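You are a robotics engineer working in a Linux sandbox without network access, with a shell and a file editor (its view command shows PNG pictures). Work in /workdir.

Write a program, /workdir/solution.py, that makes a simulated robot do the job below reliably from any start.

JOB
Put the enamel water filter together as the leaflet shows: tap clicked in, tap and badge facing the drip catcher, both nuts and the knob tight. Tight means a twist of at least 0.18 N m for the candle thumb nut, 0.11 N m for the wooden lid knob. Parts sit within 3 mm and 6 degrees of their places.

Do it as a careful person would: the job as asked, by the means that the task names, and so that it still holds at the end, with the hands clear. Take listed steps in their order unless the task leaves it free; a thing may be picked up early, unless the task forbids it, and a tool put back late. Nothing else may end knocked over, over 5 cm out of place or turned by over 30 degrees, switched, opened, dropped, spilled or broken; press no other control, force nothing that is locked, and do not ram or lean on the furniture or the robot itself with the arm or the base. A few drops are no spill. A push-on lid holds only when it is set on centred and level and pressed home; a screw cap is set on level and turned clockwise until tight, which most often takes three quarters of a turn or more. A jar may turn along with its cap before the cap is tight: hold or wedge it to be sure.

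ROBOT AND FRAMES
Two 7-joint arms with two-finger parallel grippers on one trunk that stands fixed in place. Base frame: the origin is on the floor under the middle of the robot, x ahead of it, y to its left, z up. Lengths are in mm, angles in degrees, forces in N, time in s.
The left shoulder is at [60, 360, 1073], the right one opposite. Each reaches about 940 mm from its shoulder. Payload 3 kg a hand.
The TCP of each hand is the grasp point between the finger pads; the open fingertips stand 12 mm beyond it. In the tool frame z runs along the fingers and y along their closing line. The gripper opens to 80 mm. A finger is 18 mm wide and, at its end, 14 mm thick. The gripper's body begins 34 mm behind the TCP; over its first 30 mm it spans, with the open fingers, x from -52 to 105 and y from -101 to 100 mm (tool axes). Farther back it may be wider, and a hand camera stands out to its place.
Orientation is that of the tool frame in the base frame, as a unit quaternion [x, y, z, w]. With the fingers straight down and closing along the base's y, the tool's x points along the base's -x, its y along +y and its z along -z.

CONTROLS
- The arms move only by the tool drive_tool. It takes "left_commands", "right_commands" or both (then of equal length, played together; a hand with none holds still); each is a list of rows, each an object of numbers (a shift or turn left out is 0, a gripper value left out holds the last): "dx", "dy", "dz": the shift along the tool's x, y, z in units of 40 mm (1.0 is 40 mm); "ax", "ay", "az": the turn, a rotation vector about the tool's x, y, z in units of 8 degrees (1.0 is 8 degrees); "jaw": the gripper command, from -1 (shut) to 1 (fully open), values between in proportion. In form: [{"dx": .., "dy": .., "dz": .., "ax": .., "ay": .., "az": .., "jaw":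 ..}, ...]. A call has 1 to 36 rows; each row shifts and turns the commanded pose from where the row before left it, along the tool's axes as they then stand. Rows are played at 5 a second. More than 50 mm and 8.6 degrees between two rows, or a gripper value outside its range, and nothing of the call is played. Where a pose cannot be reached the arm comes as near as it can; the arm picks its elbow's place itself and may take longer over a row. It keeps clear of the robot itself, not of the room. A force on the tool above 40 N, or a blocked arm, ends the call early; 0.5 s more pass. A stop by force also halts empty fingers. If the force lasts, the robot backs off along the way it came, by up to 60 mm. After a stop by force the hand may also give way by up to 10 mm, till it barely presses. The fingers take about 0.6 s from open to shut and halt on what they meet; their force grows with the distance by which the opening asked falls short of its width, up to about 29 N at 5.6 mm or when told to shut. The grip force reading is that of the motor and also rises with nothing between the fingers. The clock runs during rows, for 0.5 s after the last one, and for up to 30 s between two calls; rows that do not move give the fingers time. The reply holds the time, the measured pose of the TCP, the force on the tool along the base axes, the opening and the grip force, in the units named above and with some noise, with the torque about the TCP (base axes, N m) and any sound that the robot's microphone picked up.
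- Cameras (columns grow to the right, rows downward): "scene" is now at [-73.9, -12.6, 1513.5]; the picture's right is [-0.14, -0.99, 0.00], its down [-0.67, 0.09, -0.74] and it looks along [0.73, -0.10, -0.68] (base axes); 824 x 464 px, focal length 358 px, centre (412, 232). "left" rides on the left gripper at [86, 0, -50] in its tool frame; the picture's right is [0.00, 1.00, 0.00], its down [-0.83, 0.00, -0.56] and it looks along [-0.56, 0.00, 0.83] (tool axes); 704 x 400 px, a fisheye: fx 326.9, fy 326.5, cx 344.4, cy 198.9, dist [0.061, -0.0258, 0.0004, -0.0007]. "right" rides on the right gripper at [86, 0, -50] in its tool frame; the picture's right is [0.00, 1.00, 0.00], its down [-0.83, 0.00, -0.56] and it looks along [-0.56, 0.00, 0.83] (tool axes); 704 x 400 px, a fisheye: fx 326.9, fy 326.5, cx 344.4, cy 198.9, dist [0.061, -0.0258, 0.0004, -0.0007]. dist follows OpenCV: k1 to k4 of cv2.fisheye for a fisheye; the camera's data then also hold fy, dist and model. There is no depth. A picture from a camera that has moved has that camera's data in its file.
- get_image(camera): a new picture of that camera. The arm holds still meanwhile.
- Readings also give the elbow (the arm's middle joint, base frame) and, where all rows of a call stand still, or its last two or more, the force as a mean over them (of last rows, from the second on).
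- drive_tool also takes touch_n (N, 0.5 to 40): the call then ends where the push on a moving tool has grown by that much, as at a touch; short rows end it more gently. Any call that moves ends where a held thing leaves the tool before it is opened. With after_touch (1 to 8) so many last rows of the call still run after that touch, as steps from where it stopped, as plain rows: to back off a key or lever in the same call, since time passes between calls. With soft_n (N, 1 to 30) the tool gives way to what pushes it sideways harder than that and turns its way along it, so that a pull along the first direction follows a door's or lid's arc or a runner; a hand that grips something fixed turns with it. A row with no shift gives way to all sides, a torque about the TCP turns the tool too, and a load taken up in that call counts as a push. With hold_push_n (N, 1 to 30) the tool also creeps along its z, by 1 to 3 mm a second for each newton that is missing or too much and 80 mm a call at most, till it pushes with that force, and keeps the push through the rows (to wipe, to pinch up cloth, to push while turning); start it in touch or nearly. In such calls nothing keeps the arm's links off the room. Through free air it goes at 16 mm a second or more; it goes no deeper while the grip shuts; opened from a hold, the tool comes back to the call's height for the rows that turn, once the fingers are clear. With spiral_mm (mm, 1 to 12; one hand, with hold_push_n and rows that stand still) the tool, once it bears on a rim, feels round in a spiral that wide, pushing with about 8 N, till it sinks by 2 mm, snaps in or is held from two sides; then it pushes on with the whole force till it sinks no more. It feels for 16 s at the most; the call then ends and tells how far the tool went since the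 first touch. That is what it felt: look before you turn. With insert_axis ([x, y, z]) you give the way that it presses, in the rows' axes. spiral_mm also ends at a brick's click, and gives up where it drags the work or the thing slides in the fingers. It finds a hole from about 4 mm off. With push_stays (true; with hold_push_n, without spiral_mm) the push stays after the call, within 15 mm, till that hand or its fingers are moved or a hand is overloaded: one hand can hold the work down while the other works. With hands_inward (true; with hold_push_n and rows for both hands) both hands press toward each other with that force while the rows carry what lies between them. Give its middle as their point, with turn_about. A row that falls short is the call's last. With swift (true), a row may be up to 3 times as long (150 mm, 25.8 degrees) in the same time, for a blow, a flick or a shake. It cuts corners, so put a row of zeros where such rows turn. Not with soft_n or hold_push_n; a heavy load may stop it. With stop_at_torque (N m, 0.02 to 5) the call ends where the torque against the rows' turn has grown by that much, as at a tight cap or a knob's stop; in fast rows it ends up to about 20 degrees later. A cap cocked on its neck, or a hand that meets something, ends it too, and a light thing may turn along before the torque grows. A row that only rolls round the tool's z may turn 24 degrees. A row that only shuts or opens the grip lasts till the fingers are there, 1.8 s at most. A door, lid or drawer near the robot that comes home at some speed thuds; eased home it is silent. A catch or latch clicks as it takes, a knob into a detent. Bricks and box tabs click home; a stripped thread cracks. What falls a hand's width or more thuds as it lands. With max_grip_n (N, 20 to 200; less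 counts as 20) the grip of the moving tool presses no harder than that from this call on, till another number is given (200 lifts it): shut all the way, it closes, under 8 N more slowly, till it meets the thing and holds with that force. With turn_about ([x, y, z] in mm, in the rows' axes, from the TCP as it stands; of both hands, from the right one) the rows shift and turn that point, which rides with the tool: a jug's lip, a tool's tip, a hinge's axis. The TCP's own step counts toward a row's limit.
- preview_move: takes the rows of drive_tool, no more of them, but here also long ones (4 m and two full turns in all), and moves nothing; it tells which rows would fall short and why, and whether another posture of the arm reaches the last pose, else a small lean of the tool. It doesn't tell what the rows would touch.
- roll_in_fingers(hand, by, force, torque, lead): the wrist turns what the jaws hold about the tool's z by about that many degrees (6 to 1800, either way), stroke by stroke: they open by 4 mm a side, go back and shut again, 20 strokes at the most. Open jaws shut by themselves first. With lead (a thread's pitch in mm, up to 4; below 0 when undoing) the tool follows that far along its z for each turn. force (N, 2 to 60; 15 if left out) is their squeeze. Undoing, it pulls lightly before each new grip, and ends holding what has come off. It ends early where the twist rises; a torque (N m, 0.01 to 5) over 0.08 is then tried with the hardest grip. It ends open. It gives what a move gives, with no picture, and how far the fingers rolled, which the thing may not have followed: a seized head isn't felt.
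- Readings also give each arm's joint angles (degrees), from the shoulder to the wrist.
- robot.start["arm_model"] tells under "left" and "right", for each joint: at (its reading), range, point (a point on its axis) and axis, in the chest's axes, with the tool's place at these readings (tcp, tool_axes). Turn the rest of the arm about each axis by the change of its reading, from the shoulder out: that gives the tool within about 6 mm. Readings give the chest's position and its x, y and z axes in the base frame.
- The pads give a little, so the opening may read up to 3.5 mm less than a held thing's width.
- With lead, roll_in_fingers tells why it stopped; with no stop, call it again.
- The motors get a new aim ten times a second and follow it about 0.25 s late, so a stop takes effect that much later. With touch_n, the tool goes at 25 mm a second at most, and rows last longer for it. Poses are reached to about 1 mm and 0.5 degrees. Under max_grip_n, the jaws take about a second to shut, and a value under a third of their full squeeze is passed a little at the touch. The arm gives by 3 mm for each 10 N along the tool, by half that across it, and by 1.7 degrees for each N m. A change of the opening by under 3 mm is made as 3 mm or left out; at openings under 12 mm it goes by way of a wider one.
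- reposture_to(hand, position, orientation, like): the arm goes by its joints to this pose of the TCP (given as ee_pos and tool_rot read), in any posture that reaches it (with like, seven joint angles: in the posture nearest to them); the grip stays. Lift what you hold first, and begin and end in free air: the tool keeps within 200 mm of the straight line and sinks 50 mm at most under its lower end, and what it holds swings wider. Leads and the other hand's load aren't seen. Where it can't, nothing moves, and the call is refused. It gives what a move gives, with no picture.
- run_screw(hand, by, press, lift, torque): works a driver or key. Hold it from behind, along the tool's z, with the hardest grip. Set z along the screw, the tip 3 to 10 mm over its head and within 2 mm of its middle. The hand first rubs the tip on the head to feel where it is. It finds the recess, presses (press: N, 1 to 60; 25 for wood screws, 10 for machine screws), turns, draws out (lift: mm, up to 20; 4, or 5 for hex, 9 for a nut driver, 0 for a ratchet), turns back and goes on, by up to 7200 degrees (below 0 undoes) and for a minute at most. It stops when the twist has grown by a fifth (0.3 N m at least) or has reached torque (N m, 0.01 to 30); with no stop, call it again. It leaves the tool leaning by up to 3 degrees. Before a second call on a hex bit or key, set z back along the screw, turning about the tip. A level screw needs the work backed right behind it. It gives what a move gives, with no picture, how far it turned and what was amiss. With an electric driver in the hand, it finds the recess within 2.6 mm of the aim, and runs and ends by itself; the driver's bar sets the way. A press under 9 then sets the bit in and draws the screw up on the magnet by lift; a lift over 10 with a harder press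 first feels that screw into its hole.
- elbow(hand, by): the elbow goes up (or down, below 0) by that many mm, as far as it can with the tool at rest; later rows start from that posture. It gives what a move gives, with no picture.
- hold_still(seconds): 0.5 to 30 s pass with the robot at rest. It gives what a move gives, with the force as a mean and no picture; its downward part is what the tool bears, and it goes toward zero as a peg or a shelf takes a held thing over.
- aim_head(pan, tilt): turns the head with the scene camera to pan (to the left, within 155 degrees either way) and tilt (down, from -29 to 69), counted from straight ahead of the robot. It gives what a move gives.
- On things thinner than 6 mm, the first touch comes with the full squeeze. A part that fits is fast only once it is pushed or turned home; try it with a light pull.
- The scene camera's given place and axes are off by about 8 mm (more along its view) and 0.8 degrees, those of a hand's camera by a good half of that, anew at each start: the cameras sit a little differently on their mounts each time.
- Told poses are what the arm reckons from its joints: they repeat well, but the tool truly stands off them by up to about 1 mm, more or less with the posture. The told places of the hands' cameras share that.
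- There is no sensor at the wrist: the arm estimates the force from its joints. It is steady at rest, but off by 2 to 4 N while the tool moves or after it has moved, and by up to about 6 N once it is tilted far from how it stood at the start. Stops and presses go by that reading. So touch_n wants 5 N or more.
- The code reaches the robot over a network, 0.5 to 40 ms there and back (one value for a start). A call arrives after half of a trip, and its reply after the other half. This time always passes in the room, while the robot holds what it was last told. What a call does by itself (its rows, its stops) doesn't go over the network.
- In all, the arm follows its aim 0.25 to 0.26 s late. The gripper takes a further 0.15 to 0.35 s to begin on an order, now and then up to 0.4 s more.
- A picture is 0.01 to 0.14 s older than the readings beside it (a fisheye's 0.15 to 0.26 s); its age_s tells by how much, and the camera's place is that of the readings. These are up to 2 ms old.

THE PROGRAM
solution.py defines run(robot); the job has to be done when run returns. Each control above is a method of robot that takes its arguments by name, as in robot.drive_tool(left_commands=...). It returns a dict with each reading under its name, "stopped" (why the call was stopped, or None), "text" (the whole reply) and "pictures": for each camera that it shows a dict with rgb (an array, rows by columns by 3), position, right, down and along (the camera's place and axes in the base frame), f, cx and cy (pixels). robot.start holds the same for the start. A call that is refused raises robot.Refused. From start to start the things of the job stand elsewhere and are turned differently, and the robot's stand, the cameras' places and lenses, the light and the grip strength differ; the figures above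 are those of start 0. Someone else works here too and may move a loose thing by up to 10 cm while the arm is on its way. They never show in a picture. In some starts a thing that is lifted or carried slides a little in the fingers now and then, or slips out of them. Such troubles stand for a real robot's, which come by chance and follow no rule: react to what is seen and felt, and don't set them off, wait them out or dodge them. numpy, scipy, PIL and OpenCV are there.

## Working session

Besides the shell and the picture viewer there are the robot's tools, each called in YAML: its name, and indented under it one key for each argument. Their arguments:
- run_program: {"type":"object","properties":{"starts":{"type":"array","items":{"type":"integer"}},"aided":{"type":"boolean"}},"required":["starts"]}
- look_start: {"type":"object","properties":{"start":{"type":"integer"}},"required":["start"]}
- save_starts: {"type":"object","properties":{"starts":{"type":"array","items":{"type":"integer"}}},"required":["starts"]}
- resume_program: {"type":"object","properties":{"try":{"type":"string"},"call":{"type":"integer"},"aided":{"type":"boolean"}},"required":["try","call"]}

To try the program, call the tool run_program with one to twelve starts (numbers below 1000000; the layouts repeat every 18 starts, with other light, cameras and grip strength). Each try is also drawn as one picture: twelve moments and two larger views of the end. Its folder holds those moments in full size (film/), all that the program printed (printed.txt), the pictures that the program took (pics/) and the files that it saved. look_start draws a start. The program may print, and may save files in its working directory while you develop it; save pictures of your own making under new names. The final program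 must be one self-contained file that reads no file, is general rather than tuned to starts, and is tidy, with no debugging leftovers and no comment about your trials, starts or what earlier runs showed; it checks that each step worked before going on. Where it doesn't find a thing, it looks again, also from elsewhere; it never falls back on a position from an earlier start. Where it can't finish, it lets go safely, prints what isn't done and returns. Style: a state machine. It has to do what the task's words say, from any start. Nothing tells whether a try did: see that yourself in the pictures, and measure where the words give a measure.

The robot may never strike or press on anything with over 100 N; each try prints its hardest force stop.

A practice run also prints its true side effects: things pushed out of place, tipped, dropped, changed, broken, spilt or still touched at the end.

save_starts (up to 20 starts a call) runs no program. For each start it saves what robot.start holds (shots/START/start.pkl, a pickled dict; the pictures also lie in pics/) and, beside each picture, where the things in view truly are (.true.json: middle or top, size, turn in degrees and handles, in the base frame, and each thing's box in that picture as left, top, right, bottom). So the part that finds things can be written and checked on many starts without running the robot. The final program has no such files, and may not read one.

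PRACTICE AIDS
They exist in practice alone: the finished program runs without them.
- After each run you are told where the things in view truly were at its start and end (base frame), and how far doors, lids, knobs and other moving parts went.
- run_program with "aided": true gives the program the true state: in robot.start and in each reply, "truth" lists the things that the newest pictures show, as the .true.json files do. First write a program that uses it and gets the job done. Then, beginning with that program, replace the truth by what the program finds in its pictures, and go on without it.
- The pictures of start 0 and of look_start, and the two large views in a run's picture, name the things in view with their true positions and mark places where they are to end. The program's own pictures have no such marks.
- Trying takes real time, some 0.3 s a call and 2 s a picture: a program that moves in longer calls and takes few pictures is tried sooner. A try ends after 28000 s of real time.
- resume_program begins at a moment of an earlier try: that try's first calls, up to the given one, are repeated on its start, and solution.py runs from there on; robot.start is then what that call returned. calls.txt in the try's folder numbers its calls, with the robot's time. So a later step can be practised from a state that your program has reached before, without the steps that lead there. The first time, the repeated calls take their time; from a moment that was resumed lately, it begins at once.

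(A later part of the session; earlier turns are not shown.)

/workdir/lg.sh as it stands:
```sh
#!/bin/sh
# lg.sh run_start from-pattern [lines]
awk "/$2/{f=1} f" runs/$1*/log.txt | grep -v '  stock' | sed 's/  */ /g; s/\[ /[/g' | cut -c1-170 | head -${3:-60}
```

run_program:
  starts: [0,1,2,4,5,6]
  aided: true

```text
start 0: the program ran to its end; ended at 1901 s after 1223 calls; force stops 0; side effects: none; picture: runs/042_start0/film.png
truly, at the start (base frame, mm): oak filter stand middle [812.0, -127.0, 767.0], turned -88.0 degrees; drip catcher middle [629.0, 91.0, 741.0], turned -79.0 degrees; enamel tank middle [853.0, 143.0, 790.0], turned -139.0 degrees; enamel top chamber middle [807.0, -337.0, 790.0], turned -89.0 degrees; candle seal middle [595.0, -37.0, 735.0], turned -99.0 degrees; filter candle middle [656.0, -389.0, 766.0], turned -82.0 degrees; candle seal middle [804.0, -525.0, 735.0], turned 121.0 degrees; filter candle middle [887.0, -560.0, 766.0], turned -118.0 degrees; enamel lid middle [816.0, 416.0, 755.0], turned 157.0 degrees; push-in tap middle [686.0, 185.0, 772.0], turned -109.0 degrees; candle thumb nut middle [608.0, -241.0, 737.0], turned -161.0 degrees; candle thumb nut middle [741.0, -558.0, 737.0], turned -172.0 degrees; wooden lid knob middle [673.0, -605.0, 741.0], turned -35.0 degrees; tap rest middle [679.0, 188.0, 742.0], turned -109.0 degrees
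truly, at the end (base frame, mm): oak filter stand middle [665.0, -84.0, 767.0], turned -91.0 degrees; drip catcher middle [561.0, -83.0, 755.0], turned -91.0 degrees; enamel tank middle [706.0, -84.0, 856.0], turned -92.0 degrees; enamel top chamber middle [705.0, -84.0, 966.0], turned -102.0 degrees; filter candle middle [714.0, -45.0, 966.0], turned -5.0 degrees; filter candle middle [696.0, -121.0, 966.0], turned 155.0 degrees; enamel lid middle [816.0, 416.0, 755.0], turned 157.0 degrees; push-in tap middle [588.0, -79.0, 837.0], turned -92.0 degrees; candle thumb nut middle [713.0, -46.0, 1009.0], turned 176.0 degrees; candle thumb nut middle [747.0, -560.0, 737.0], turned -180.0 degrees; wooden lid knob middle [673.0, -605.0, 741.0], turned -35.0 degrees; bean packet middle [728.0, 640.0, 750.0], turned -6.0 degrees
truly, parts that move: yellow mailer right inner wall turns from 90 (shut) to 0 (open) degrees: 0 at the start, 0 to 0 on the way, 0 at the end; yellow mailer right wall top turns from 90 (shut) to 0 (open) degrees: 0 at the start, 0 to 0 on the way, 0 at the end; yellow mailer right outer wall turns from 90 (shut) to 0 (open) degrees: -0 at the start, -0 to -0 on the way, -0 at the end
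863 fit_nuts: the thumb nut does not get tight
1037 fit_nuts: the filter candle is not where it was seen last
1097 fit_nuts: the filter candle is not where it was seen last
1157 fit_nuts: the filter candle is not where it was seen last
1211 fit_nuts: the filter candle is not where it was seen last
1223 Not done: lid, lid knob, thumb nut

start 1: the program ran to its end; ended at 2075 s after 1280 calls; force stops 0; side effects: none; picture: runs/042_start1/film.png
truly, at the start (base frame, mm): oak filter stand middle [769.0, 41.0, 767.0], turned -87.0 degrees; drip catcher middle [574.0, 310.0, 741.0], turned -89.0 degrees; enamel tank middle [818.0, 308.0, 790.0], turned -106.0 degrees; enamel top chamber middle [833.0, -172.0, 790.0], turned -92.0 degrees; candle seal middle [583.0, -61.0, 735.0], turned 13.0 degrees; filter candle middle [738.0, -372.0, 766.0], turned -11.0 degrees; candle seal middle [674.0, -234.0, 735.0], turned -14.0 degrees; filter candle middle [627.0, -134.0, 766.0], turned -55.0 degrees; enamel lid middle [745.0, 581.0, 755.0], turned 152.0 degrees; push-in tap middle [615.0, 412.0, 772.0], turned -104.0 degrees; candle thumb nut middle [585.0, 23.0, 737.0], turned -75.0 degrees; candle thumb nut middle [635.0, -373.0, 737.0], turned 100.0 degrees; wooden lid knob middle [866.0, -330.0, 741.0], turned 96.0 degrees; tap rest middle [607.0, 414.0, 742.0], turned -104.0 degrees
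truly, at the end (base frame, mm): oak filter stand middle [663.0, 13.0, 767.0], turned -83.0 degrees; drip catcher middle [560.0, 0.0, 755.0], turned -83.0 degrees; enamel tank middle [705.0, 19.0, 856.0], turned -85.0 degrees; enamel top chamber middle [705.0, 18.0, 966.0], turned -84.0 degrees; enamel lid middle [705.0, 20.0, 1044.0], turned 54.0 degrees; push-in tap middle [587.0, 9.0, 837.0], turned -85.0 degrees; wooden lid knob middle [705.0, 20.0, 1070.0], turned 73.0 degrees; tap rest middle [607.0, 414.0, 742.0], turned -104.0 degrees
truly, parts that move: yellow mailer right inner wall turns from 90 (shut) to 0 (open) degrees: 0 at the start, 0 to 0 on the way, 0 at the end
118 place_catcher: the stand is not where it was seen last
780 fit_nuts: the filter candle is not where it was seen last
839 fit_nuts: the filter candle is not where it was seen last
1280 The water filter is put together.

start 2: the program ran to its end; ended at 1919 s after 1130 calls; force stops 0; side effects: none; picture: runs/042_start2/film.png
truly, at the start (base frame, mm): oak filter stand middle [791.0, 102.0, 767.0], turned -86.0 degrees; drip catcher middle [563.0, 249.0, 741.0], turned -82.0 degrees; enamel tank middle [886.0, 333.0, 790.0], turned -86.0 degrees; enamel top chamber middle [929.0, -167.0, 790.0], turned -32.0 degrees; candle seal middle [552.0, -81.0, 735.0], turned -156.0 degrees; filter candle middle [931.0, -332.0, 766.0], turned -50.0 degrees; candle seal middle [632.0, -358.0, 735.0], turned -169.0 degrees; filter candle middle [575.0, -230.0, 766.0], turned -107.0 degrees; enamel lid middle [827.0, 582.0, 755.0], turned 94.0 degrees; push-in tap middle [721.0, 326.0, 772.0], turned -127.0 degrees; candle thumb nut middle [591.0, 131.0, 737.0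], turned 1.0 degrees; candle thumb nut middle [718.0, -118.0, 737.0], turned 2.0 degrees; wooden lid knob middle [774.0, -216.0, 741.0], turned -166.0 degrees; tap rest middle [714.0, 331.0, 742.0], turned -127.0 degrees
truly, at the end (base frame, mm): oak filter stand middle [662.0, -37.0, 767.0], turned -89.0 degrees; drip catcher middle [558.0, -39.0, 755.0], turned -89.0 degrees; enamel tank middle [705.0, -35.0, 856.0], turned -90.0 degrees; enamel top chamber middle [705.0, -34.0, 966.0], turned -92.0 degrees; enamel lid middle [705.0, -33.0, 1044.0], turned 14.0 degrees; push-in tap middle [587.0, -36.0, 837.0], turned -90.0 degrees; wooden lid knob middle [705.0, -33.0, 1070.0], turned 176.0 degrees; tap rest middle [716.0, 333.0, 742.0], turned -128.0 degrees
209 fit_tap: the second hand cannot hold the tank
262 fit_tap: the second hand cannot hold the tank
318 fit_tap: the second hand cannot hold the tank
1130 The water filter is put together.

start 4: the program ran to its end; ended at 1637 s after 973 calls; force stops 0; side effects: none; picture: runs/042_start4/film.png
truly, at the start (base frame, mm): oak filter stand middle [776.0, -110.0, 767.0], turned -90.0 degrees; drip catcher middle [625.0, 61.0, 741.0], turned 67.0 degrees; enamel tank middle [876.0, 120.0, 790.0], turned -103.0 degrees; enamel top chamber middle [875.0, -346.0, 790.0], turned -160.0 degrees; candle seal middle [596.0, -253.0, 735.0], turned 95.0 degrees; filter candle middle [655.0, -370.0, 766.0], turned -133.0 degrees; candle seal middle [841.0, -493.0, 735.0], turned -144.0 degrees; filter candle middle [691.0, -502.0, 766.0], turned 140.0 degrees; enamel lid middle [722.0, 355.0, 755.0], turned -79.0 degrees; push-in tap middle [607.0, 177.0, 772.0], turned -112.0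 degrees; candle thumb nut middle [591.0, -189.0, 737.0], turned 30.0 degrees; candle thumb nut middle [573.0, -468.0, 737.0], turned -126.0 degrees; wooden lid knob middle [613.0, -611.0, 741.0], turned -79.0 degrees; tap rest middle [600.0, 180.0, 742.0], turned -112.0 degrees
truly, at the end (base frame, mm): oak filter stand middle [666.0, -92.0, 767.0], turned -91.0 degrees; drip catcher middle [562.0, -90.0, 755.0], turned -91.0 degrees; enamel tank middle [709.0, -91.0, 856.0], turned -92.0 degrees; enamel top chamber middle [709.0, -91.0, 966.0], turned -91.0 degrees; enamel lid middle [710.0, -91.0, 1044.0], turned -146.0 degrees; push-in tap middle [590.0, -87.0, 837.0], turned -92.0 degrees; wooden lid knob middle [710.0, -91.0, 1070.0], turned -27.0 degrees; bean packet middle [728.0, 640.0, 750.0], turned -6.0 degrees
truly, parts that move: yellow mailer right inner wall turns from 90 (shut) to 0 (open) degrees: 0 at the start, 0 to 0 on the way, 0 at the end; yellow mailer right wall top turns from 90 (shut) to 0 (open) degrees: 0 at the start, 0 to 0 on the way, 0 at the end
973 The water filter is put together.

start 5: the program ran to its end; ended at 1700 s after 978 calls; force stops 0; side effects: none; picture: runs/042_start5/film.png
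truly, at the start (base frame, mm): oak filter stand middle [776.0, 90.0, 767.0], turned -90.0 degrees; drip catcher middle [608.0, 270.0, 741.0], turned 20.0 degrees; enamel tank middle [803.0, 307.0, 790.0], turned -92.0 degrees; enamel top chamber middle [889.0, -171.0, 790.0], turned -21.0 degrees; candle seal middle [651.0, -84.0, 735.0], turned -33.0 degrees; filter candle middle [582.0, -45.0, 766.0], turned -119.0 degrees; candle seal middle [583.0, 157.0, 735.0], turned 59.0 degrees; filter candle middle [628.0, -154.0, 766.0], turned -41.0 degrees; enamel lid middle [801.0, 549.0, 755.0], turned -135.0 degrees; push-in tap middle [624.0, 451.0, 772.0], turned -92.0 degrees; candle thumb nut middle [728.0, -194.0, 737.0], turned 9.0 degrees; candle thumb nut middle [617.0, -340.0, 737.0], turned -172.0 degrees; wooden lid knob middle [691.0, -311.0, 741.0], turned 60.0 degrees; tap rest middle [616.0, 451.0, 742.0], turned -92.0 degrees
truly, at the end (base frame, mm): oak filter stand middle [666.0, -5.0, 767.0], turned -89.0 degrees; drip catcher middle [562.0, -7.0, 755.0], turned -89.0 degrees; enamel tank middle [709.0, -3.0, 856.0], turned -89.0 degrees; enamel top chamber middle [710.0, -2.0, 966.0], turned -91.0 degrees; enamel lid middle [709.0, -1.0, 1044.0], turned 78.0 degrees; push-in tap middle [591.0, -5.0, 837.0], turned -89.0 degrees; wooden lid knob middle [709.0, -1.0, 1070.0], turned 47.0 degrees; tap rest middle [616.0, 451.0, 742.0], turned -92.0 degrees
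978 The water filter is put together.

start 6: the program ran to its end; ended at 2009 s after 1383 calls; force stops 0; side effects: none; picture: runs/042_start6/film.png
truly, at the start (base frame, mm): oak filter stand middle [740.0, -28.0, 767.0], turned -88.0 degrees; drip catcher middle [601.0, 232.0, 741.0], turned -86.0 degrees; enamel tank middle [865.0, 210.0, 790.0], turned -83.0 degrees; enamel top chamber middle [850.0, -284.0, 790.0], turned -152.0 degrees; candle seal middle [653.0, -296.0, 735.0], turned -96.0 degrees; filter candle middle [587.0, -467.0, 766.0], turned -152.0 degrees; candle seal middle [582.0, -176.0, 735.0], turned -58.0 degrees; filter candle middle [644.0, -238.0, 766.0], turned -172.0 degrees; enamel lid middle [728.0, 513.0, 755.0], turned 140.0 degrees; push-in tap middle [690.0, 333.0, 772.0], turned -59.0 degrees; candle thumb nut middle [573.0, -238.0, 737.0], turned -45.0 degrees; candle thumb nut middle [693.0, -387.0, 737.0], turned -96.0 degrees; wooden lid knob middle [561.0, -66.0, 741.0], turned 89.0 degrees; tap rest middle [684.0, 329.0, 742.0], turned -59.0 degrees
truly, at the end (base frame, mm): oak filter stand middle [688.0, -39.0, 767.0], turned -89.0 degrees; drip catcher middle [584.0, -40.0, 755.0], turned -89.0 degrees; enamel tank middle [730.0, -37.0, 856.0], turned -96.0 degrees; enamel top chamber middle [850.0, -284.0, 790.0], turned -152.0 degrees; candle seal middle [653.0, -296.0, 735.0], turned -96.0 degrees; filter candle middle [587.0, -467.0, 766.0], turned -152.0 degrees; candle seal middle [582.0, -176.0, 735.0], turned -58.0 degrees; filter candle middle [644.0, -238.0, 766.0], turned -172.0 degrees; enamel lid middle [728.0, 513.0, 755.0], turned 140.0 degrees; push-in tap middle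 [729.0, 367.0, 742.0], turned -158.0 degrees; candle thumb nut middle [573.0, -238.0, 737.0], turned -45.0 degrees; candle thumb nut middle [693.0, -387.0, 737.0], turned -96.0 degrees; wooden lid knob middle [779.0, -473.0, 741.0], turned 179.0 degrees; tap rest middle [684.0, 329.0, 742.0], turned -61.0 degrees; bean packet middle [728.0, 740.0, 750.0], turned -6.0 degrees
truly, parts that move: yellow mailer right inner wall turns from 90 (shut) to 0 (open) degrees: 0 at the start, 0 to 0 on the way, 0 at the end
160 fit_tap: the second hand cannot hold the tank
216 fit_tap: the second hand cannot hold the tank
549 fit_tap: the tap does not click in
645 take_stock: cannot find the stand
733 take_stock: cannot find the stand
819 take_stock: cannot find the stand
905 take_stock: cannot find the stand
1277 fit_tap: the tap does not click in
1295 recover: the tap is not where it was seen last
1381 take_stock: cannot find the stand, tap
1383 Not done: top chamber, lid, filter candle, filter candle, lid knob, thumb nut, thumb nut, candle seal, candle
```

```bash
cd /workdir; ls runs | tail -6
```

```text
042_start0
042_start1
042_start2
042_start4
042_start5
042_start6
```

```bash
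cd /workdir && ./lg.sh 042_start0 '== fit_nuts' 110 | cut -c1-140
```

```text
 445 770 == fit_nuts
 445 770 plan thumb nut 2.2 right [608. -242. 746.] yaw 75 lean 0 -> [708. -43. 1025.] yaw 90 lean 0
 449 776 see thumb nut 60/60 [607.5 -241.7 730.9] err [-0.5 -0.7 0.9]
 453 783 see thumb nut 59/60 [607.4 -241.9 730.7] err [-0.6 -0.9 0.7]
 462 797 hold thumb nut True 45/46 [0.1 0. -0.6] [0.2 -0. -0.3] err [-0.4 -0.9 0.7]
 462 797 see filter candle 61/80 [708.1 -43.9 929.7] err [0.1 0.1 -0.3]
 466 800 hold thumb nut True 44/46 [0.1 0.1 -0.6] [0.2 -0. -0.3] err [0.3 0. 0.4]
 466 800 see filter candle 49/69 [708. -43.7 929.9] err [-0. 0.3 -0.1]
 471 807 lowered to 4.1 above [708. -44.3 1028.8] F [-1.2 -1.1 2.5] open 29.1
 472 809 pressed {} [708. -43.3 1025.3] [0.9 -0.1 6.7]
 474 810 hold thumb nut True 46/46 [0.1 -0. -0.7] [0.2 -0. -0.3] err [-0.1 -0.4 1. ]
 485 829 stroke 280 -> 280 twist -0.04 1025.6 
 494 851 stroke 280 -> 559 twist -0.02 1026.4 
 503 873 stroke 280 -> 839 twist -0.05 1025.7 
 511 894 stroke 280 -> 1119 twist 0.01 1023.8 
 521 916 stroke 280 -> 1399 twist 0.02 1022.8 
 531 938 stroke 280 -> 1679 twist -0.02 1023.2 
 539 957 stroke 280 -> 1960 twist 0.04 1020.5 
 548 972 stroke 84 -> 2044 twist -0.07 1022.0 
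 555 984 stroke 30 -> 2074 twist 0.01 1022.2 
 562 995 stroke 30 -> 2104 twist -0.02 1020.6 
 571 1007 stroke 30 -> 2134 twist 0.00 1021.8 
 580 1020 stroke 30 -> 2164 twist 0.06 1020.2 
 589 1032 stroke 30 -> 2193 twist 0.34 1019.9 
 598 1044 stroke 18 -> 2211 twist -0.01 1019.5 tank -1 mber -4 nut -78
 605 1055 stroke 30 -> 2240 twist 0.36 1019.9 
 615 1067 stroke 18 -> 2258 twist 0.08 1018.9 tank -2 mber -6 nut -82
 626 1080 stroke 18 -> 2276 twist 0.06 1019.5 tank -2 mber -6 nut -82
 635 1093 stroke 30 -> 2305 twist 0.30 1018.6 
 646 1107 stroke 18 -> 2323 twist 0.08 1019.6 tank -2 mber -6 nut -83
 657 1120 stroke 18 -> 2340 twist -0.11 1020.8 tank -2 mber -6 nut -83
 666 1132 stroke 30 -> 2370 twist 0.31 1019.6 
 677 1146 stroke 18 -> 2387 twist 0.11 1020.3 tank -2 mber -6 nut -83
 687 1158 stroke 18 -> 2405 twist 0.12 1021.3 tank -2 mber -7 nut -84
 698 1171 stroke 18 -> 2423 twist 0.15 1020.9 tank -3 mber -7 nut -84
 709 1184 stroke 18 -> 2441 twist 0.17 1020.2 tank -2 mber -6 nut -84
 720 1198 stroke 18 -> 2458 twist 0.02 1020.6 tank -2 mber -6 nut -84
 729 1210 stroke 30 -> 2488 twist 0.29 1017.7 
 740 1224 stroke 18 -> 2505 twist 0.16 1022.2 tank -2 mber -6 nut -84
 751 1237 stroke 18 -> 2523 twist 0.11 1019.4 tank -2 mber -6 nut -85
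 762 1251 stroke 18 -> 2541 twist 0.10 1020.4 tank -3 mber -7 nut -85
 773 1264 stroke 18 -> 2558 twist 0.11 1021.5 tank -2 mber -6 nut -85
 784 1277 stroke 18 -> 2576 twist 0.09 1019.6 tank -2 mber -6 nut -85
 795 1291 stroke 18 -> 2594 twist 0.06 1020.5 tank -2 mber -7 nut -85
 804 1303 stroke 30 -> 2624 twist 0.23 1018.1 
 814 1315 stroke 18 -> 2641 twist 0.02 1019.1 tank -2 mber -7 nut -86
 823 1328 stroke 30 -> 2671 twist 0.06 1018.5 
 830 1339 stroke 30 -> 2701 twist 0.13 1018.1 
 841 1352 stroke 18 -> 2719 twist 0.12 1019.7 tank -3 mber -7 nut -86
 852 1366 stroke 18 -> 2736 twist 0.20 1020.4 tank -3 mber -7 nut -86
 863 1379 stroke 18 -> 2754 twist 0.17 1021.0 tank -3 mber -7 nut -86
 863 1379 !! fit_nuts: the thumb nut does not get tight
 863 1379 == recover
 865 1384 == take_stock
 891 1419 == place_stand
 891 1419 == place_catcher
 891 1419 == place_tank
 891 1419 == fit_tap
 891 1419 == place_chamber
 891 1419 == place_seals
 891 1419 == place_candles
 891 1419 == fit_nuts
 895 1424 see filter candle 42/65 [710. -44.5 929.8] err [-0. 0.5 -0.2]
 904 1436 stroke 30 -> 2784 twist 0.05 1018.4 
 913 1449 stroke 30 -> 2814 twist -0.05 1019.2 
 922 1461 stroke 30 -> 2844 twist -0.07 1018.2 
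 931 1474 stroke 30 -> 2874 twist -0.12 1019.3 
 940 1486 stroke 30 -> 2905 twist -0.11 1016.7 
 949 1499 stroke 30 -> 2935 twist 0.02 1016.9 
 958 1511 stroke 30 -> 2965 twist 0.08 1018.4 
 968 1524 stroke 18 -> 2983 twist 0.19 1019.8 tank -3 mber -11 nut 269
 979 1538 stroke 18 -> 3000 twist 0.24 1018.0 tank -3 mber -12 nut 268
 990 1551 stroke 18 -> 3018 twist 0.18 1020.1 tank -3 mber -12 nut 267
1001 1564 stroke 18 -> 3035 twist 0.20 1021.0 tank -3 mber -12 nut 267
1012 1578 stroke 18 -> 3053 twist 0.33 1023.4 tank -2 mber -12 nut 266
1013 1580 plan thumb nut 2.2 right [741. -559. 746.] yaw 0 lean 0 -> [707. -123. 1025.] yaw 75 lean 0
1017 1587 see thumb nut 60/60 [741. -558.5 730.7] err [0. -0.5 0.7]
1021 1594 see thumb nut 59/60 [741.7 -558.3 730.4] err [0.7 -0.3 0.4]
1031 1610 hold thumb nut True 33/46 [0.2 0. -0.2] [0.2 0.1 -0. ] err [0.1 -0.5 0.8]
1031 1610 see filter candle 50/60 [695.8 -120.5 930. ] err [-0.2 0.5 0. ]
1037 1615 hold thumb nut True 25/46 [-0. 0. 0.] [0.2 0.1 -0. ] err [-0.2 0.1 -0.2]
1037 1615 see filter candle 7/46 [698.9 -119.7 931.3] err [2.9 1.3 1.3]
1037 1615 !! fit_nuts: the filter candle is not where it was seen last
1037 1615 == recover
1042 1626 hold thumb nut True 44/46 [0.1 -0.2 0. ] [0.2 0.1 -0. ] err [0.2 -0.4 0.2]
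1044 1633 lowered to 0.1 above [743.2 -558.8 746.1] F [0.7 0.5 7. ] open 28.7
1048 1638 see thumb nut 60/60 [742.8 -558.9 730.4] err [-0.2 0.1 0.4]
1048 1638 == take_stock
1073 1669 == place_stand
1073 1669 == place_catcher
1073 1669 == place_tank
1073 1669 == fit_tap
1073 1669 == place_chamber
1073 1669 == place_seals
1073 1669 == place_candles
1073 1669 == fit_nuts
1073 1669 plan thumb nut 2.2 right [743. -559. 746.] yaw 0 lean 0 -> [707. -123. 1025.] yaw 75 lean 0
1077 1675 see thumb nut 60/60 [742.9 -559. 730.6] err [-0.1 -0. 0.6]
1081 1682 see thumb nut 60/60 [742.8 -559.1 730.4] err [-0.2 -0.1 0.4]
1091 1698 hold thumb nut True 32/43 [0.4 -0.1 -1.3] [-0.1 -0.1 -0.3] err [-0.6 -1.1 0.3]
1091 1698 see filter candle 34/60 [696.5 -118.5 928. ] err [0.5 2.5 -2. ]
1097 1703 hold thumb nut True 29/43 [0.2 0.1 -1.3] [-0.1 -0.1 -0.3] err [-0.3 -0.7 0.3]
1097 1703 see filter candle 5/44 [698.7 -120. 931.9] err [2.7 1. 1.9]
1097 1703 !! fit_nuts: the filter candle is not where it was seen last
1097 1703 == recover
1102 1714 hold thumb nut True 40/43 [0. -0. -1.1] [-0.1 -0.1 -0.3] err [-0.5 -0.3 0.7]
1104 1721 lowered to 0.6 above [746. -559.2 745.5] F [-2.6 -0.3 9.6] open 28.1
1108 1726 see thumb nut 60/60 [746. -559.2 730.5] err [-0. -0.2 0.5]
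1108 1726 == take_stock
1134 1760 == place_stand
```

```bash
cd /workdir && cat dev/show.py; sed -n 1,47p dev/lib.py; ./lg.sh 042_start1 '== fit_nuts' 200 | grep -B6 '!!' | cut -c1-140
```

```text
from lib import *
# show.py run call[:x0,y0,x1,y1] ... (picture turned so that the fingers are on top)
V=views(sys.argv[1]); ims=[]
for a in sys.argv[2:]:
    c,_,box=a.partition(':'); c=min(V.calls,key=lambda k:abs(k-int(c))); im=V[c].rgb.astype(np.uint8)[::-1,::-1]
    if box: x0,y0,x1,y1=map(int,box.split(',')); im=im[y0:y1,x0:x1]; s=min(700/im.shape[1],500/im.shape[0])
    else: s=1
    im=cv2.resize(im,None,fx=s,fy=s,interpolation=cv2.INTER_CUBIC); cv2.putText(im,str(c),(4,16),0,.6,(255,255,0),2); ims.append(im)
sheet(ims,W=1420)
import glob,json,os,sys,pickle
for f in sorted(glob.glob('/workdir/src/[a-f]_*.py')): exec(compile(open(f).read(),f,'exec'))
from PIL import Image
CAMR=np.array([[0,1,0],[-0.8274,0,-0.5616],[-0.5616,0,0.8274]]).T
def loadview(p,lens,opening=80,tool=None):
    c=json.load(open(p.replace('.png','.json'))); c['rgb']=np.array(Image.open(p).convert('RGB'))
    if tool is None:
        u,_,vt=np.linalg.svd(np.array([c[k] for k in ("right","down","along")])); R=(u@vt).T@CAMR.T; tool=Pose(c['position']-R@[86,0,-50],R)
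    v=View(c,lens,tool,opening); v.name=p
    return v
def draw(v,items,sc=3,crop=True,pad=25,screens=()):
    im=cv2.resize(v.rgb.astype(np.uint8),None,fx=sc,fy=sc,interpolation=cv2.INTER_CUBIC); allp=[]
    for shape,pose in items:
        pts,_,_=shape.contour(pose.inverse()(v.pose.p)); pts=pose(pts); pts=pts[v.sees(pts,screens)]
        if not len(pts): continue
        px=v.project(pts); allp.append(px)
        for p in px: cv2.circle(im,tuple(np.round(((p+.5)*sc-.5)*16).astype(int)),18,(255,255,0),-1,cv2.LINE_AA,4)
    if crop and allp:
        a=np.vstack(allp); lo=np.maximum(a.min(0)-pad,0).astype(int)*sc; hi=(a.max(0)+pad).astype(int)*sc
        im=im[lo[1]:hi[1],lo[0]:hi[0]]
    return im[::-1,::-1]
def sheet(ims,out='/workdir/pics/o.png',W=2000):
    x=y=h=0;pos=[]
    for c in ims:
        if x+c.shape[1]>W and x: x=0;y+=h+4;h=0
        pos.append((x,y));x+=c.shape[1]+4;h=max(h,c.shape[0])
    S=np.zeros((y+h,max(p[0]+c.shape[1] for p,c in zip(pos,ims)),3),np.uint8)
    for p,c in zip(pos,ims):S[p[1]:p[1]+c.shape[0],p[0]:p[0]+c.shape[1]]=c
    Image.fromarray(S).save(out)
np.set_printoptions(suppress=True,precision=2,linewidth=170)
def views(run):
    """{call: View} of a debug run"""
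    d=glob.glob('/workdir/runs/%s*'%run)[0]; out={}; M=[]
    with open(d+'/views.pkl','rb') as f:
        while True:
            try: M.append(pickle.load(f))
            except EOFError: break
    P=[p for p in sorted(glob.glob(d+'/pics/*.png'),key=lambda p:int(os.path.basename(p).split('_')[0])) if '/000_' not in p and 'scene' not in p]
    assert len(P)==len(M),(len(P),len(M))
    class L(dict):
        def __missing__(s,c):
            k=[m['call'] for m in M].index(c); m=M[k]; lens=Lens(); lens.mount,lens.gains=m['mount'],m['gains']
            v=loadview(P[k],lens,m['opening'],Pose(m['p'],m['R'])); v.side=m['side']; v.truth=m['truth']; s[c]=v; return v
    out=L(); out.calls=[m['call'] for m in M]; return out
def tpose(v,name,kind,k=0):
    t=[t for t in v.truth if t['name'].startswith(name)][k]
    return Pose.level(np.array(t['centre'])-Z*(42 if kind is TAP else kind.height/2),t['yaw']+90)
 768 1238 hold thumb nut True 39/43 [-0. 0.2 -1.8] [0.2 0.1 0.1] err [0.4 0. 1.9]
 768 1238 see filter candle 31/60 [702.6 -19.1 928. ] err [-1.4 2.9 -2. ]
 774 1243 hold thumb nut True 27/43 [0. 0.2 -1.6] [0.2 0.1 0.1] err [-0.4 -0.7 0.6]
 774 1243 see filter candle 20/44 [703.2 -18.6 929.7] err [-0.8 3.4 -0.3]
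 780 1248 hold thumb nut True 29/44 [-0. 0.1 -1.8] [0.2 0.1 0.1] err [-0.1 -0.6 1.8]
 780 1248 see filter candle 10/41 [705.1 -18.3 930.5] err [1.1 3.7 0.5]
 780 1248 !! fit_nuts: the filter candle is not where it was seen last
--
 828 1323 hold thumb nut True 31/42 [0.1 -0. -0.9] [-0.1 -0.2 -0. ] err [0.6 -0.7 1.2]
 828 1323 see filter candle 41/60 [704.5 -21.9 930.3] err [0.5 0.1 0.3]
 834 1328 hold thumb nut True 26/43 [-0. 0.1 -1.1] [-0.1 -0.2 -0. ] err [0.3 -0.1 0.9]
 834 1328 see filter candle 13/43 [704.9 -17. 929.4] err [0.9 5. -0.6]
 839 1332 hold thumb nut True 27/43 [0. 0.1 -1.2] [-0.1 -0.2 -0. ] err [0. -0.2 1.5]
 839 1332 see filter candle 8/43 [705. -18.3 930.1] err [1. 3.7 0.1]
 839 1332 !! fit_nuts: the filter candle is not where it was seen last
--
1237 2014 stroke 30 -> 1008 twist 0.01 1078.1 
1246 2026 stroke 30 -> 1038 twist 0.03 1075.9 
1255 2039 stroke 30 -> 1068 twist 0.02 1075.6 
1264 2052 stroke 30 -> 1098 twist 0.20 1075.8 
1275 2066 stroke 18 -> 1115 twist 0.38 1075.1 tank 5 mber 6 lid 144 nut 84 nut 268 knob 163
1276 2068 == inspect
1280 2075 !! The water filter is put together.
```

```bash
cd /workdir/dev && python3 show.py 042_start0 1031 1037 1091 1097 && cp ../pics/o.png ../pics/o1.png && python3 show.py 042_start1 768 780 && cp ../pics/o.png ../pics/o2.png
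```

```text
(no output)
```

View /workdir/pics/o1.png

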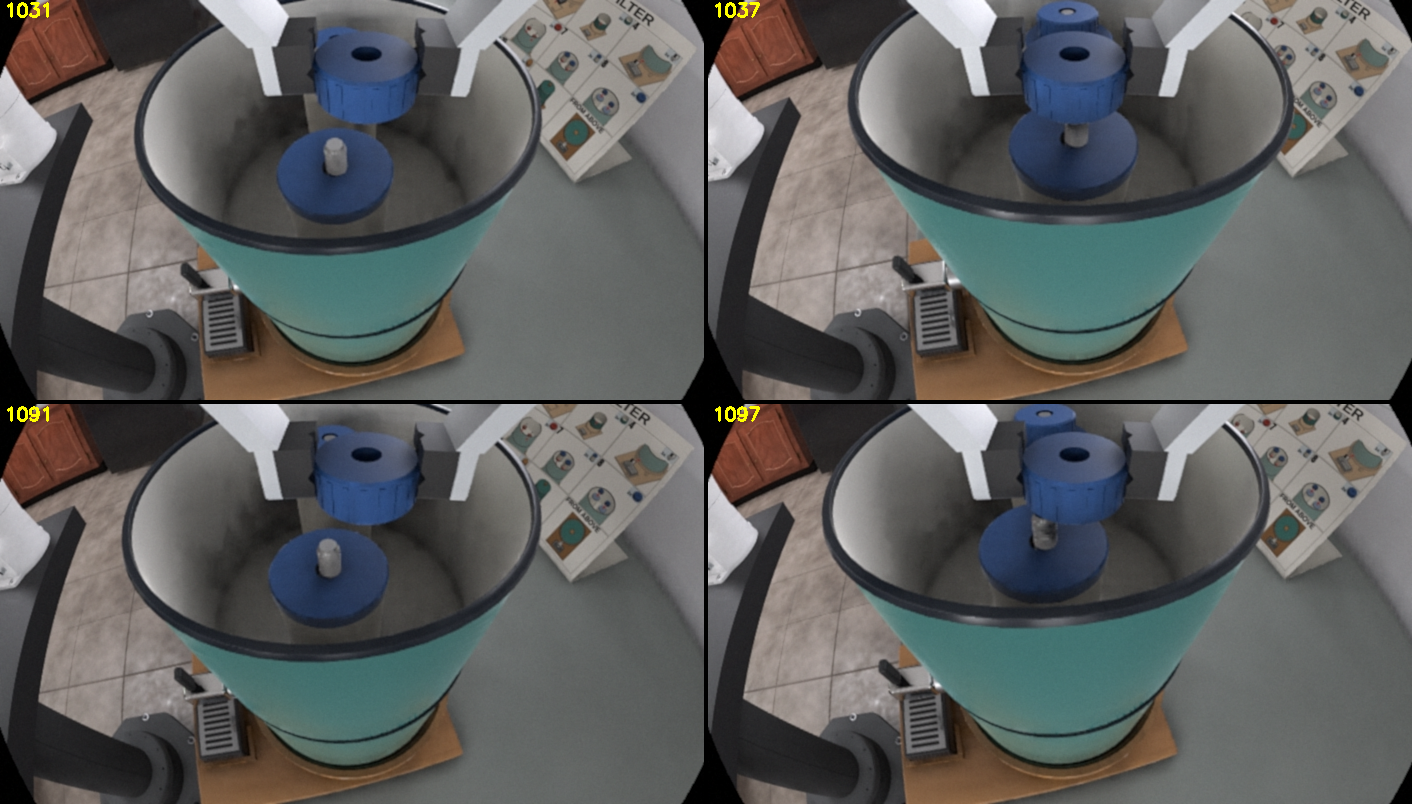

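```bash
cd /workdir && ./lg.sh 042_start1 '== place_stand' 200 | grep -B12 -A3 -m1 '!!' | cut -c1-150; echo; ./lg.sh 042_start2 '== place_tank' 100 | grep -v '== place_[sc]\|== take\|hold\|== recover' | cut -c1-150 | head -48
```

```text
 83 148 target [662. 10. 730.] 6 []
 83 148 plan stand 0.9 left [655. 33. 758.] yaw 4 lean 0 -> [549. -2. 758.] yaw 6 lean 0
 88 157 see stand 90/94 [769.1 40.5 730.5] err [0.1 -0.5 0.5] yaw 0.5
 92 164 see stand 54/58 [769.8 40.3 730. ] err [0.8 -0.7 -0. ] yaw 0.5
 102 182 see stand 104/106 [663.3 12.1 730.2] err [0.3 0.1 0.2] yaw -0.2
 102 182 == place_catcher
 102 182 plan drip catcher 13.2 left [574. 279. 755.] yaw -89 lean 20 -> [561. -30. 772.] yaw -82 lean 21
 106 188 see drip catcher 112/112 [573.9 309.4 730.3] err [-0.1 -0.6 0.3] yaw -0.4
 110 195 see drip catcher 107/112 [574. 309.2 730.3] err [0. -0.8 0.3] yaw -0.4
 118 206 search stand False [663.3 12.1 730. ] err [0.3 0.1 0. ] yaw -0.2
 118 206 hold drip catcher True 95/100 [0.3 -0.1 -0. ] [0.3 0. -0.2] err [-0.3 -0.8 -0.4] yaw -0.4 tilt 8
 118 206 see stand 25/93 [662.3 13.3 730.6] err [-0.7 1.3 0.6] yaw -1.5
 118 206 !! place_catcher: the stand is not where it was seen last
 118 206 == recover
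 122 213 hold drip catcher True 98/100 [0.4 -0.2 -0.2] [-0.2 0.1 -0.3] err [-0. -0.3 0.4] yaw -0.1
 124 220 lowered to 0.3 above [573.7 278.7 755. ] F [0.6 0.9 1.5] open 49.6

 159 268 == place_tank
 159 268 plan tank 0.5 left [811. 370. 830.] yaw -116 lean 0 -> [631. 2. 896.] yaw -118 lean 0
 163 275 see tank 95/98 [885.3 333.5 730.4] err [-0.7 0.5 0.4] yaw -0.2
 167 282 see tank 75/77 [885.3 333.8 731.1] err [-0.7 0.8 1.1] yaw -0.2
 176 295 see stand 86/117 [661.5 -37.8 730.2] err [-0.5 0.2 0.2] yaw -0.2
 180 298 see stand 87/120 [661.8 -38. 730.4] err [-0.2 -0. 0.4] yaw -0.2
 185 307 lowered to 0.4 above [630.6 2.2 896.1] F [0.1 0.8 -2.7] open 4.2
 193 319 see stand 106/139 [662. -37.9 730.2] err [0. 0.1 0.2] yaw -0.3
 193 319 see tank 78/84 [705.5 -38.1 796.1] tilt 0.1 err [-0.4 -0.1 0.1] yaw -0.3
 193 319 confirm tank True
 193 319 yaw tank True 2.9 err [-0.5 -0.1 0. ] yaw 0.9
 193 319 == fit_tap
 193 319 plan tap 3.0 left [711. 333. 774.] yaw -36 lean 20 -> [538. -47. 840.] yaw 3 lean 20
 197 324 see tap 45/74 [724.1 323.9 729.2] err [3.1 -2.1 -0.8] yaw -0.3
 202 339 plan tank 3.5 right [780. -76. 905.] yaw 63 lean 30 -> [780. -76. 905.] yaw 63 lean 30
 206 344 see tank 62/83 [706. -37.7 796.2] err [0. 0.3 0.2] yaw 0.9
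 214 368 lowered to 0.2 above [715.1 332.4 773.6] F [0.4 0.9 6.9] open 23.5
 218 374 see tap 46/74 [724.2 324.9 729.8] err [2.2 -2.1 -0.2] yaw -1.6
 245 410 yaw top chamber True 58.0 err [0.1 0.4 0. ] yaw -0.0
 245 410 == place_tank
 245 410 == fit_tap
 245 410 plan tap 3.0 left [713. 334. 774.] yaw -37 lean 20 -> [539. -46. 840.] yaw 3 lean 20
 250 419 see tap 54/75 [725.5 324.8 728.9] err [3.5 -2.2 -1.1] yaw 0.7
 255 434 plan tank 3.5 right [781. -76. 905.] yaw 63 lean 30 -> [781. -76. 905.] yaw 63 lean 30
 259 440 see tank 62/82 [706.3 -37.5 796.5] err [0.3 0.5 0.5] yaw 0.9
 267 464 lowered to -0.3 above [716.1 332.1 773.8] F [-0.1 1.4 8.4] open 23.5
 271 469 see tap 45/76 [726.6 324.7 729. ] err [3.6 -2.3 -1. ] yaw 0.1
 271 469 search tap False [725.5 324.8 730. ] err [2.5 -2.2 0. ] yaw -0.3
 274 471 see tap 77/95 [724.8 325.7 730.4] err [1.8 -1.3 0.4] yaw 0.1
 301 507 yaw top chamber True 58.1 err [-0.1 0.4 0. ] yaw 0.1
 301 507 == place_tank
 301 507 == fit_tap
 301 507 plan tap 3.0 left [714. 334. 774.] yaw -36 lean 20 -> [539. -46. 840.] yaw 3 lean 20
 306 516 see tap 45/74 [726.7 324.7 729.2] err [3.7 -2.3 -0.8] yaw -0.2
 311 531 plan tank 3.5 right [781. -76. 905.] yaw 63 lean 30 -> [781. -76. 905.] yaw 63 lean 30
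 315 538 see tank 63/81 [706.3 -37.8 796.4] err [0.3 0.2 0.4] yaw 0.9
 323 563 lowered to 0.1 above [715.7 332.6 773.7] F [-0.2 2. 0.8] open 23.5
 327 567 see tap 51/76 [726.3 325.8 729.4] err [3.3 -2.2 -0.6] yaw 2.4
 354 603 yaw top chamber True 58.2 err [-0.2 0.4 0. ] yaw 0.2
 354 603 == place_tank
 354 603 == fit_tap
 354 603 plan tap 3.0 left [713. 334. 774.] yaw -35 lean 20 -> [539. -46. 840.] yaw 3 lean 20
 360 614 see tap 50/74 [726.7 324.9 728.5] err [3.7 -3.1 -1.5] yaw 0.5
 365 628 plan tank 3.5 right [781. -76. 905.] yaw 63 lean 30 -> [781. -76. 905.] yaw 63 lean 30
 369 634 search lid False [827. 582.4 730. ] err [0. 0.4 0.5]
 369 634 see tank 63/86 [706.1 -37.4 796.6] err [0.1 0.6 0.6] yaw 0.9
 373 641 see tank 8/15 [701.5 -47.3 795.4] err [-4.5 -9.3 -0.6] yaw 0.9
 377 646 see tank 30/34 [706.2 -33.9 795.5] err [2.2 2.1 -0.5] yaw 1.9
```

```bash
cd /workdir && ./lg.sh 042_start6 '== place_stand' 130 | grep -v '== place_[sc]\|== take\|== recover' | cut -c1-150 
```

```text
 28 37 target [662. -40. 730.] 0 ['lid knob']
 28 37 plan lid knob 3.3 right [560. -67. 747.] yaw 0 lean 0 -> [776. -474. 747.] yaw 90 lean 0
 32 67 see lid knob 48/48 [559.8 -66.5 730.8] err [-1.2 -0.5 0.8]
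 36 74 see lid knob 43/48 [559.6 -66.4 730.5] err [-1.4 -0.4 0.5]
 45 90 hold lid knob True 36/36 [0.3 0.2 -0.9] [0. -0.1 0.1] err [-0.4 -1.2 0.2]
 47 97 lowered to 0.5 above [777.4 -473.5 746.6] F [-1.1 2.6 7.1] open 31.3
 51 102 see lid knob 48/48 [778.8 -473.2 730.7] err [-0.2 -0.2 0.7]
 51 102 target [662. -40. 730.] 0 []
 51 102 plan stand 0.7 left [627. -32. 758.] yaw 2 lean 0 -> [548. -40. 758.] yaw 0 lean 0
 56 112 see stand 93/100 [740.7 -27.2 730.1] err [0.7 0.8 0.1] yaw -0.2
 60 120 see stand 58/64 [741.3 -27.2 730. ] err [1.3 0.8 -0. ] yaw -0.2
 70 137 see stand 99/103 [663.1 -37.6 730. ] err [0.1 0.4 -0. ] yaw 0.1
 70 137 plan drip catcher 13.2 left [602. 203. 755.] yaw -86 lean 20 -> [557. -70. 772.] yaw -87 lean 21
 74 143 see drip catcher 112/112 [600.1 233.2 730.3] err [-0.9 1.2 0.3] yaw -0.1
 78 150 see drip catcher 110/112 [600.4 233.2 730.4] err [-0.6 1.2 0.4] yaw -0.1
 87 162 hold drip catcher True 99/100 [0.5 -0.2 -0.3] [0.2 0.2 0.4] err [-0.1 0.5 0.2] yaw 0.1 tilt 8
 87 162 see stand 38/100 [662.5 -36.1 730.5] err [-0.5 1.9 0.5] yaw -0.8
 93 168 hold drip catcher True 97/100 [0.4 -0.1 -0.3] [0.1 0.1 0.4] err [0.3 1. -0. ] yaw 0.2 tilt 9
 93 168 see stand 48/75 [662.3 -37.1 730.8] err [-0.7 0.9 0.8] yaw -0.1
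 99 173 hold drip catcher True 98/100 [0.5 -0.1 -0.3] [-0. 0.1 0.3] err [0.1 0.8 -0.1] yaw 0.1 tilt 9
 99 173 see stand 38/75 [662.3 -36.9 730.5] err [-0.7 1.1 0.5] yaw -0.4
 104 177 hold drip catcher True 96/100 [0.4 -0.2 -0.4] [0.2 0.1 0.4] err [-0.4 0.6 0.1] yaw 0.1 tilt 9
 104 177 see stand 43/75 [662.3 -36.8 730.9] err [-0.7 1.2 0.9] yaw -0.3
 106 183 lowered to -0.1 above [558.4 -69.8 771.6] F [-1.4 0.2 1.2] open 49.3
 111 191 see stand 123/145 [662.9 -37.5 729.8] err [-0.1 0.5 -0.2] yaw 0.2
 111 191 see drip catcher 94/120 [559.2 -39.1 743.7] tilt 0.8 err [0.2 0.8 -0.3] yaw 0.3
 111 191 confirm drip catcher True
 111 191 == place_tank
 111 191 plan tank 0.4 left [781. 223. 830.] yaw -98 lean 0 -> [624. -18. 896.] yaw -103 lean 0
 115 197 see tank 87/100 [864.5 211.6 730. ] err [-0.5 1.6 -0. ] yaw -0.5
 119 204 see tank 72/74 [863.9 212. 730.7] err [-1.1 2. 0.7] yaw -0.5
 128 217 search candle seal False [582. -176.6 730. ] err [-0. -0.6 0. ]
 128 217 hold tank True 60/75 [0.7 -0.3 0.4] [1.1 0. 0.3] err [0.3 1.2 -0.2] yaw -0.5 tilt 1
 128 217 see stand 93/117 [662.1 -37.5 730.3] err [-0.9 0.5 0.3] yaw 0.1
 133 227 lowered to -0.0 above [623.6 -19.3 896.7] F [-0.1 0. -5.7] open 4.2
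 141 237 see stand 107/139 [662.4 -37.8 730.2] err [-0.6 0.2 0.2] yaw 0.1
 141 237 see tank 72/80 [704.4 -38.1 795.8] tilt 0.2 err [-0.4 1. -0.2] yaw -0.9
 141 237 confirm tank True
 141 237 yaw tank True 2.8 err [-0.6 0.9 0. ] yaw -0.2
 141 237 == fit_tap
 141 237 plan tap 2.9 left [680. 328. 774.] yaw 31 lean 20 -> [537. -46. 840.] yaw 3 lean 20
 145 243 see tap 44/75 [693.6 335.8 729.4] err [3.6 2.8 -0.6] yaw -0.5
 145 243 search tap False [691. 334.4 730. ] err [1. 1.4 0. ] yaw -0.0
 148 246 see tap 63/93 [692.1 335.4 729.4] err [2.1 2.4 -0.6] yaw 0.5
 153 262 plan tank 3.5 right [779. -76. 905.] yaw 63 lean 30 -> [779. -76. 905.] yaw 63 lean 30
 157 268 see tank 60/82 [705.1 -38.8 796.3] err [0.1 0.2 0.3] yaw -0.2
 160 276 !! fit_tap: the second hand cannot hold the tank
 165 292 lowered to -0.1 above [684.1 328.6 773.3] F [-0.7 0. 1.4] open 23.6
 169 296 see tap 47/74 [695.7 334.9 729.6] err [2.7 2.9 -0.4] yaw -1.2
 196 334 yaw top chamber True -61.8 err [0.1 -0.2 0. ] yaw 0.2
 196 334 == place_tank
 196 334 == fit_tap
 196 334 plan tap 2.9 left [682. 327. 774.] yaw 32 lean 20 -> [537. -48. 840.] yaw 3 lean 20
 201 343 see tap 43/74 [696.2 335.5 728.4] err [3.2 3.5 -1.6] yaw 0.6
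 201 343 search tap False [693.2 333.6 730. ] err [0.2 1.6 0. ] yaw 1.1
 204 346 see tap 64/93 [694.1 336.6 727.6] err [1.1 4.6 -2.4] yaw 5.6
 209 362 plan tank 3.5 right [779. -78. 905.] yaw 63 lean 30 -> [779. -78. 905.] yaw 63 lean 30
 213 368 see tank 60/82 [704.8 -38.8 796.6] err [-0.2 0.2 0.6] yaw -0.1
 216 376 !! fit_tap: the second hand cannot hold the tank
 221 393 lowered to -0.1 above [682.1 329.9 772.9] F [-0.7 -1.2 0.6] open 23.6
 225 397 see tap 43/76 [695.2 339.1 727.3] err [4.2 4.1 -2.7] yaw -1.4
 225 397 search tap False [694.1 336.6 730. ] err [3.1 1.6 0. ] yaw -0.4
 228 400 see tap 61/93 [692.7 336.5 729.9] err [1.7 1.5 -0.1] yaw -2.8
 256 438 yaw top chamber True -61.7 err [0.2 -0.3 0. ] yaw 0.3
 256 438 == place_tank
 256 438 == fit_tap
 256 438 plan tap 2.9 left [681. 329. 774.] yaw 39 lean 20 -> [538. -47. 840.] yaw 3 lean 20
 261 448 see tap 39/77 [694.8 340.1 726.6] err [3.8 5.1 -3.4] yaw -0.2
 261 448 search tap False [691.1 336.7 730. ] err [0.1 1.7 0. ] yaw 1.9
 264 451 see tap 66/95 [688.6 336.2 729.4] err [-2.4 1.2 -0.6] yaw 3.5
 269 467 plan tank 3.5 right [779. -77. 905.] yaw 63 lean 30 -> [779. -77. 905.] yaw 63 lean 30
 273 473 see tank 61/83 [705. -38.5 796.3] err [0. 0.5 0.3] yaw -0.2
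 277 480 see tank 3/14 [705. -45.2 795.7] err [0. -6.2 -0.3] yaw -0.2
 281 485 see tank 1/22 [705. -38.2 797.5] err [-1. -2.2 1.5] yaw 2.8
 318 526 pushed False [561.6 -45.8 838.7] [-3.7 -1.5 -1.9]
 321 530 see tank 11/31 [705. -37.7 795.4] err [-4. -0.7 -1.6] yaw 2.8
 357 571 pushed False [566.7 -45.7 840.9] [-5.7 -0.8 -0.9]
 360 575 see tank 10/40 [704.9 -39.1 793. ] err [-7.1 -2.1 -4. ] yaw 3.8 tilt 1
 397 618 pushed False [568. -44.7 836.1] [-4.3 -2.3 -0.6]
 400 622 see tank 13/39 [704.9 -36.8 793.4] err [-8.1 0.2 -3.6] yaw 3.8 tilt 1
 431 659 pushed False [570.8 -45.8 844.4] [-5.2 -0.7 -0.9]
 434 663 see tank 11/41 [704.9 -38.5 793.7] err [-9.1 -1.5 -3.3] yaw 3.8 tilt 1
 470 704 pushed False [570. -41.8 838. ] [-4.8 -0.5 -0.8]
 473 708 see tank 16/46 [704.9 -40.1 794.2] err [-9.1 -3.1 -2.8] yaw 4.8 tilt 1
 511 754 pushed False [576.1 -48.5 839. ] [-5.8 0.1 -2.1]
 514 758 see tank 15/44 [704.9 -40.2 794.3] err [-11.1 -3.2 -3.7] yaw 4.8 tilt 1
 549 800 pushed False [574.3 -45.5 847.9] [-4.4 0.2 0.5]
 549 800 !! fit_tap: the tap does not click in
 556 820 lowered to -0.1 above [679.9 328.2 772.5] F [-0.8 -1.5 1.7] open 23.6
 560 825 see tap 54/76 [692.4 337.8 728.6] err [3.4 2.8 -1.4] yaw -2.4
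 587 862 yaw top chamber True -61.8 err [0.2 -0.2 0. ] yaw 0.2
 617 908 yaw top chamber True -61.7 err [0.3 -0.1 0. ] yaw 0.3
 645 949 yaw top chamber True -62.0 err [-0. -0.1 0. ] yaw 0.0
 645 949 !! take_stock: cannot find the stand
 675 993 yaw top chamber True -61.9 err [0.2 -0.2 0. ] yaw 0.1
 703 1035 yaw top chamber True -61.7 err [0. -0.1 0. ] yaw 0.3
 733 1080 yaw top chamber True -61.6 err [-0.1 -0.3 0. ] yaw 0.4
 733 1080 !! take_stock: cannot find the stand
 761 1121 yaw top chamber True -61.7 err [0.2 -0.3 0. ] yaw 0.3
 789 1162 yaw top chamber True -61.6 err [-0.1 0. 0. ] yaw 0.4
 819 1208 yaw top chamber True -61.7 err [-0.1 -0.2 0. ] yaw 0.3
 819 1208 !! take_stock: cannot find the stand
 847 1249 yaw top chamber True -61.8 err [0.1 -0.2 0. ] yaw 0.2
 875 1290 yaw top chamber True -61.7 err [0.2 -0.1 0. ] yaw 0.3
 905 1336 yaw top chamber True -61.9 err [0.2 -0.2 0. ] yaw 0.1
 905 1336 !! take_stock: cannot find the stand
 933 1377 yaw top chamber True -61.9 err [0.3 -0.4 0. ] yaw 0.1
 961 1419 yaw top chamber True -61.6 err [0.3 -0.2 0. ] yaw 0.4
 991 1466 yaw top chamber True -61.9 err [0. -0.5 0. ] yaw 0.1
```

```bash
cd /workdir/dev && python3 show.py 042_start6 273 277 281 321 145 148; sed -n '157,161p;272,283p' ../runs/042_start6/calls.txt | tr '\n' ';'; for s in 0 1 4 5; do ../lg.sh 042_start$s '== fit_tap' 12 | grep -v hold | cut -c1-120| sed '/== place_tank/,$d'; done
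```

```text
157 267.7 s get_image;158 268.7 s drive_tool;159 273.7 s drive_tool;160 275.8 s drive_tool;161 276.8 s drive_tool;272 472.8 s hold_still;273 472.9 s get_image;274 473.8 s drive_tool;275 478.8 s drive_tool;276 479.8 s hold_still;277 479.9 s get_image;278 481.4 s drive_tool;279 483.8 s drive_tool;280 484.8 s hold_still;281 484.9 s get_image;282 486.7 s drive_tool;283 487.9 s drive_tool;awk: fatal: cannot open file `runs/042_start0*/log.txt' for reading: No such file or directory
awk: fatal: cannot open file `runs/042_start1*/log.txt' for reading: No such file or directory
awk: fatal: cannot open file `runs/042_start4*/log.txt' for reading: No such file or directory
awk: fatal: cannot open file `runs/042_start5*/log.txt' for reading: No such file or directory
```

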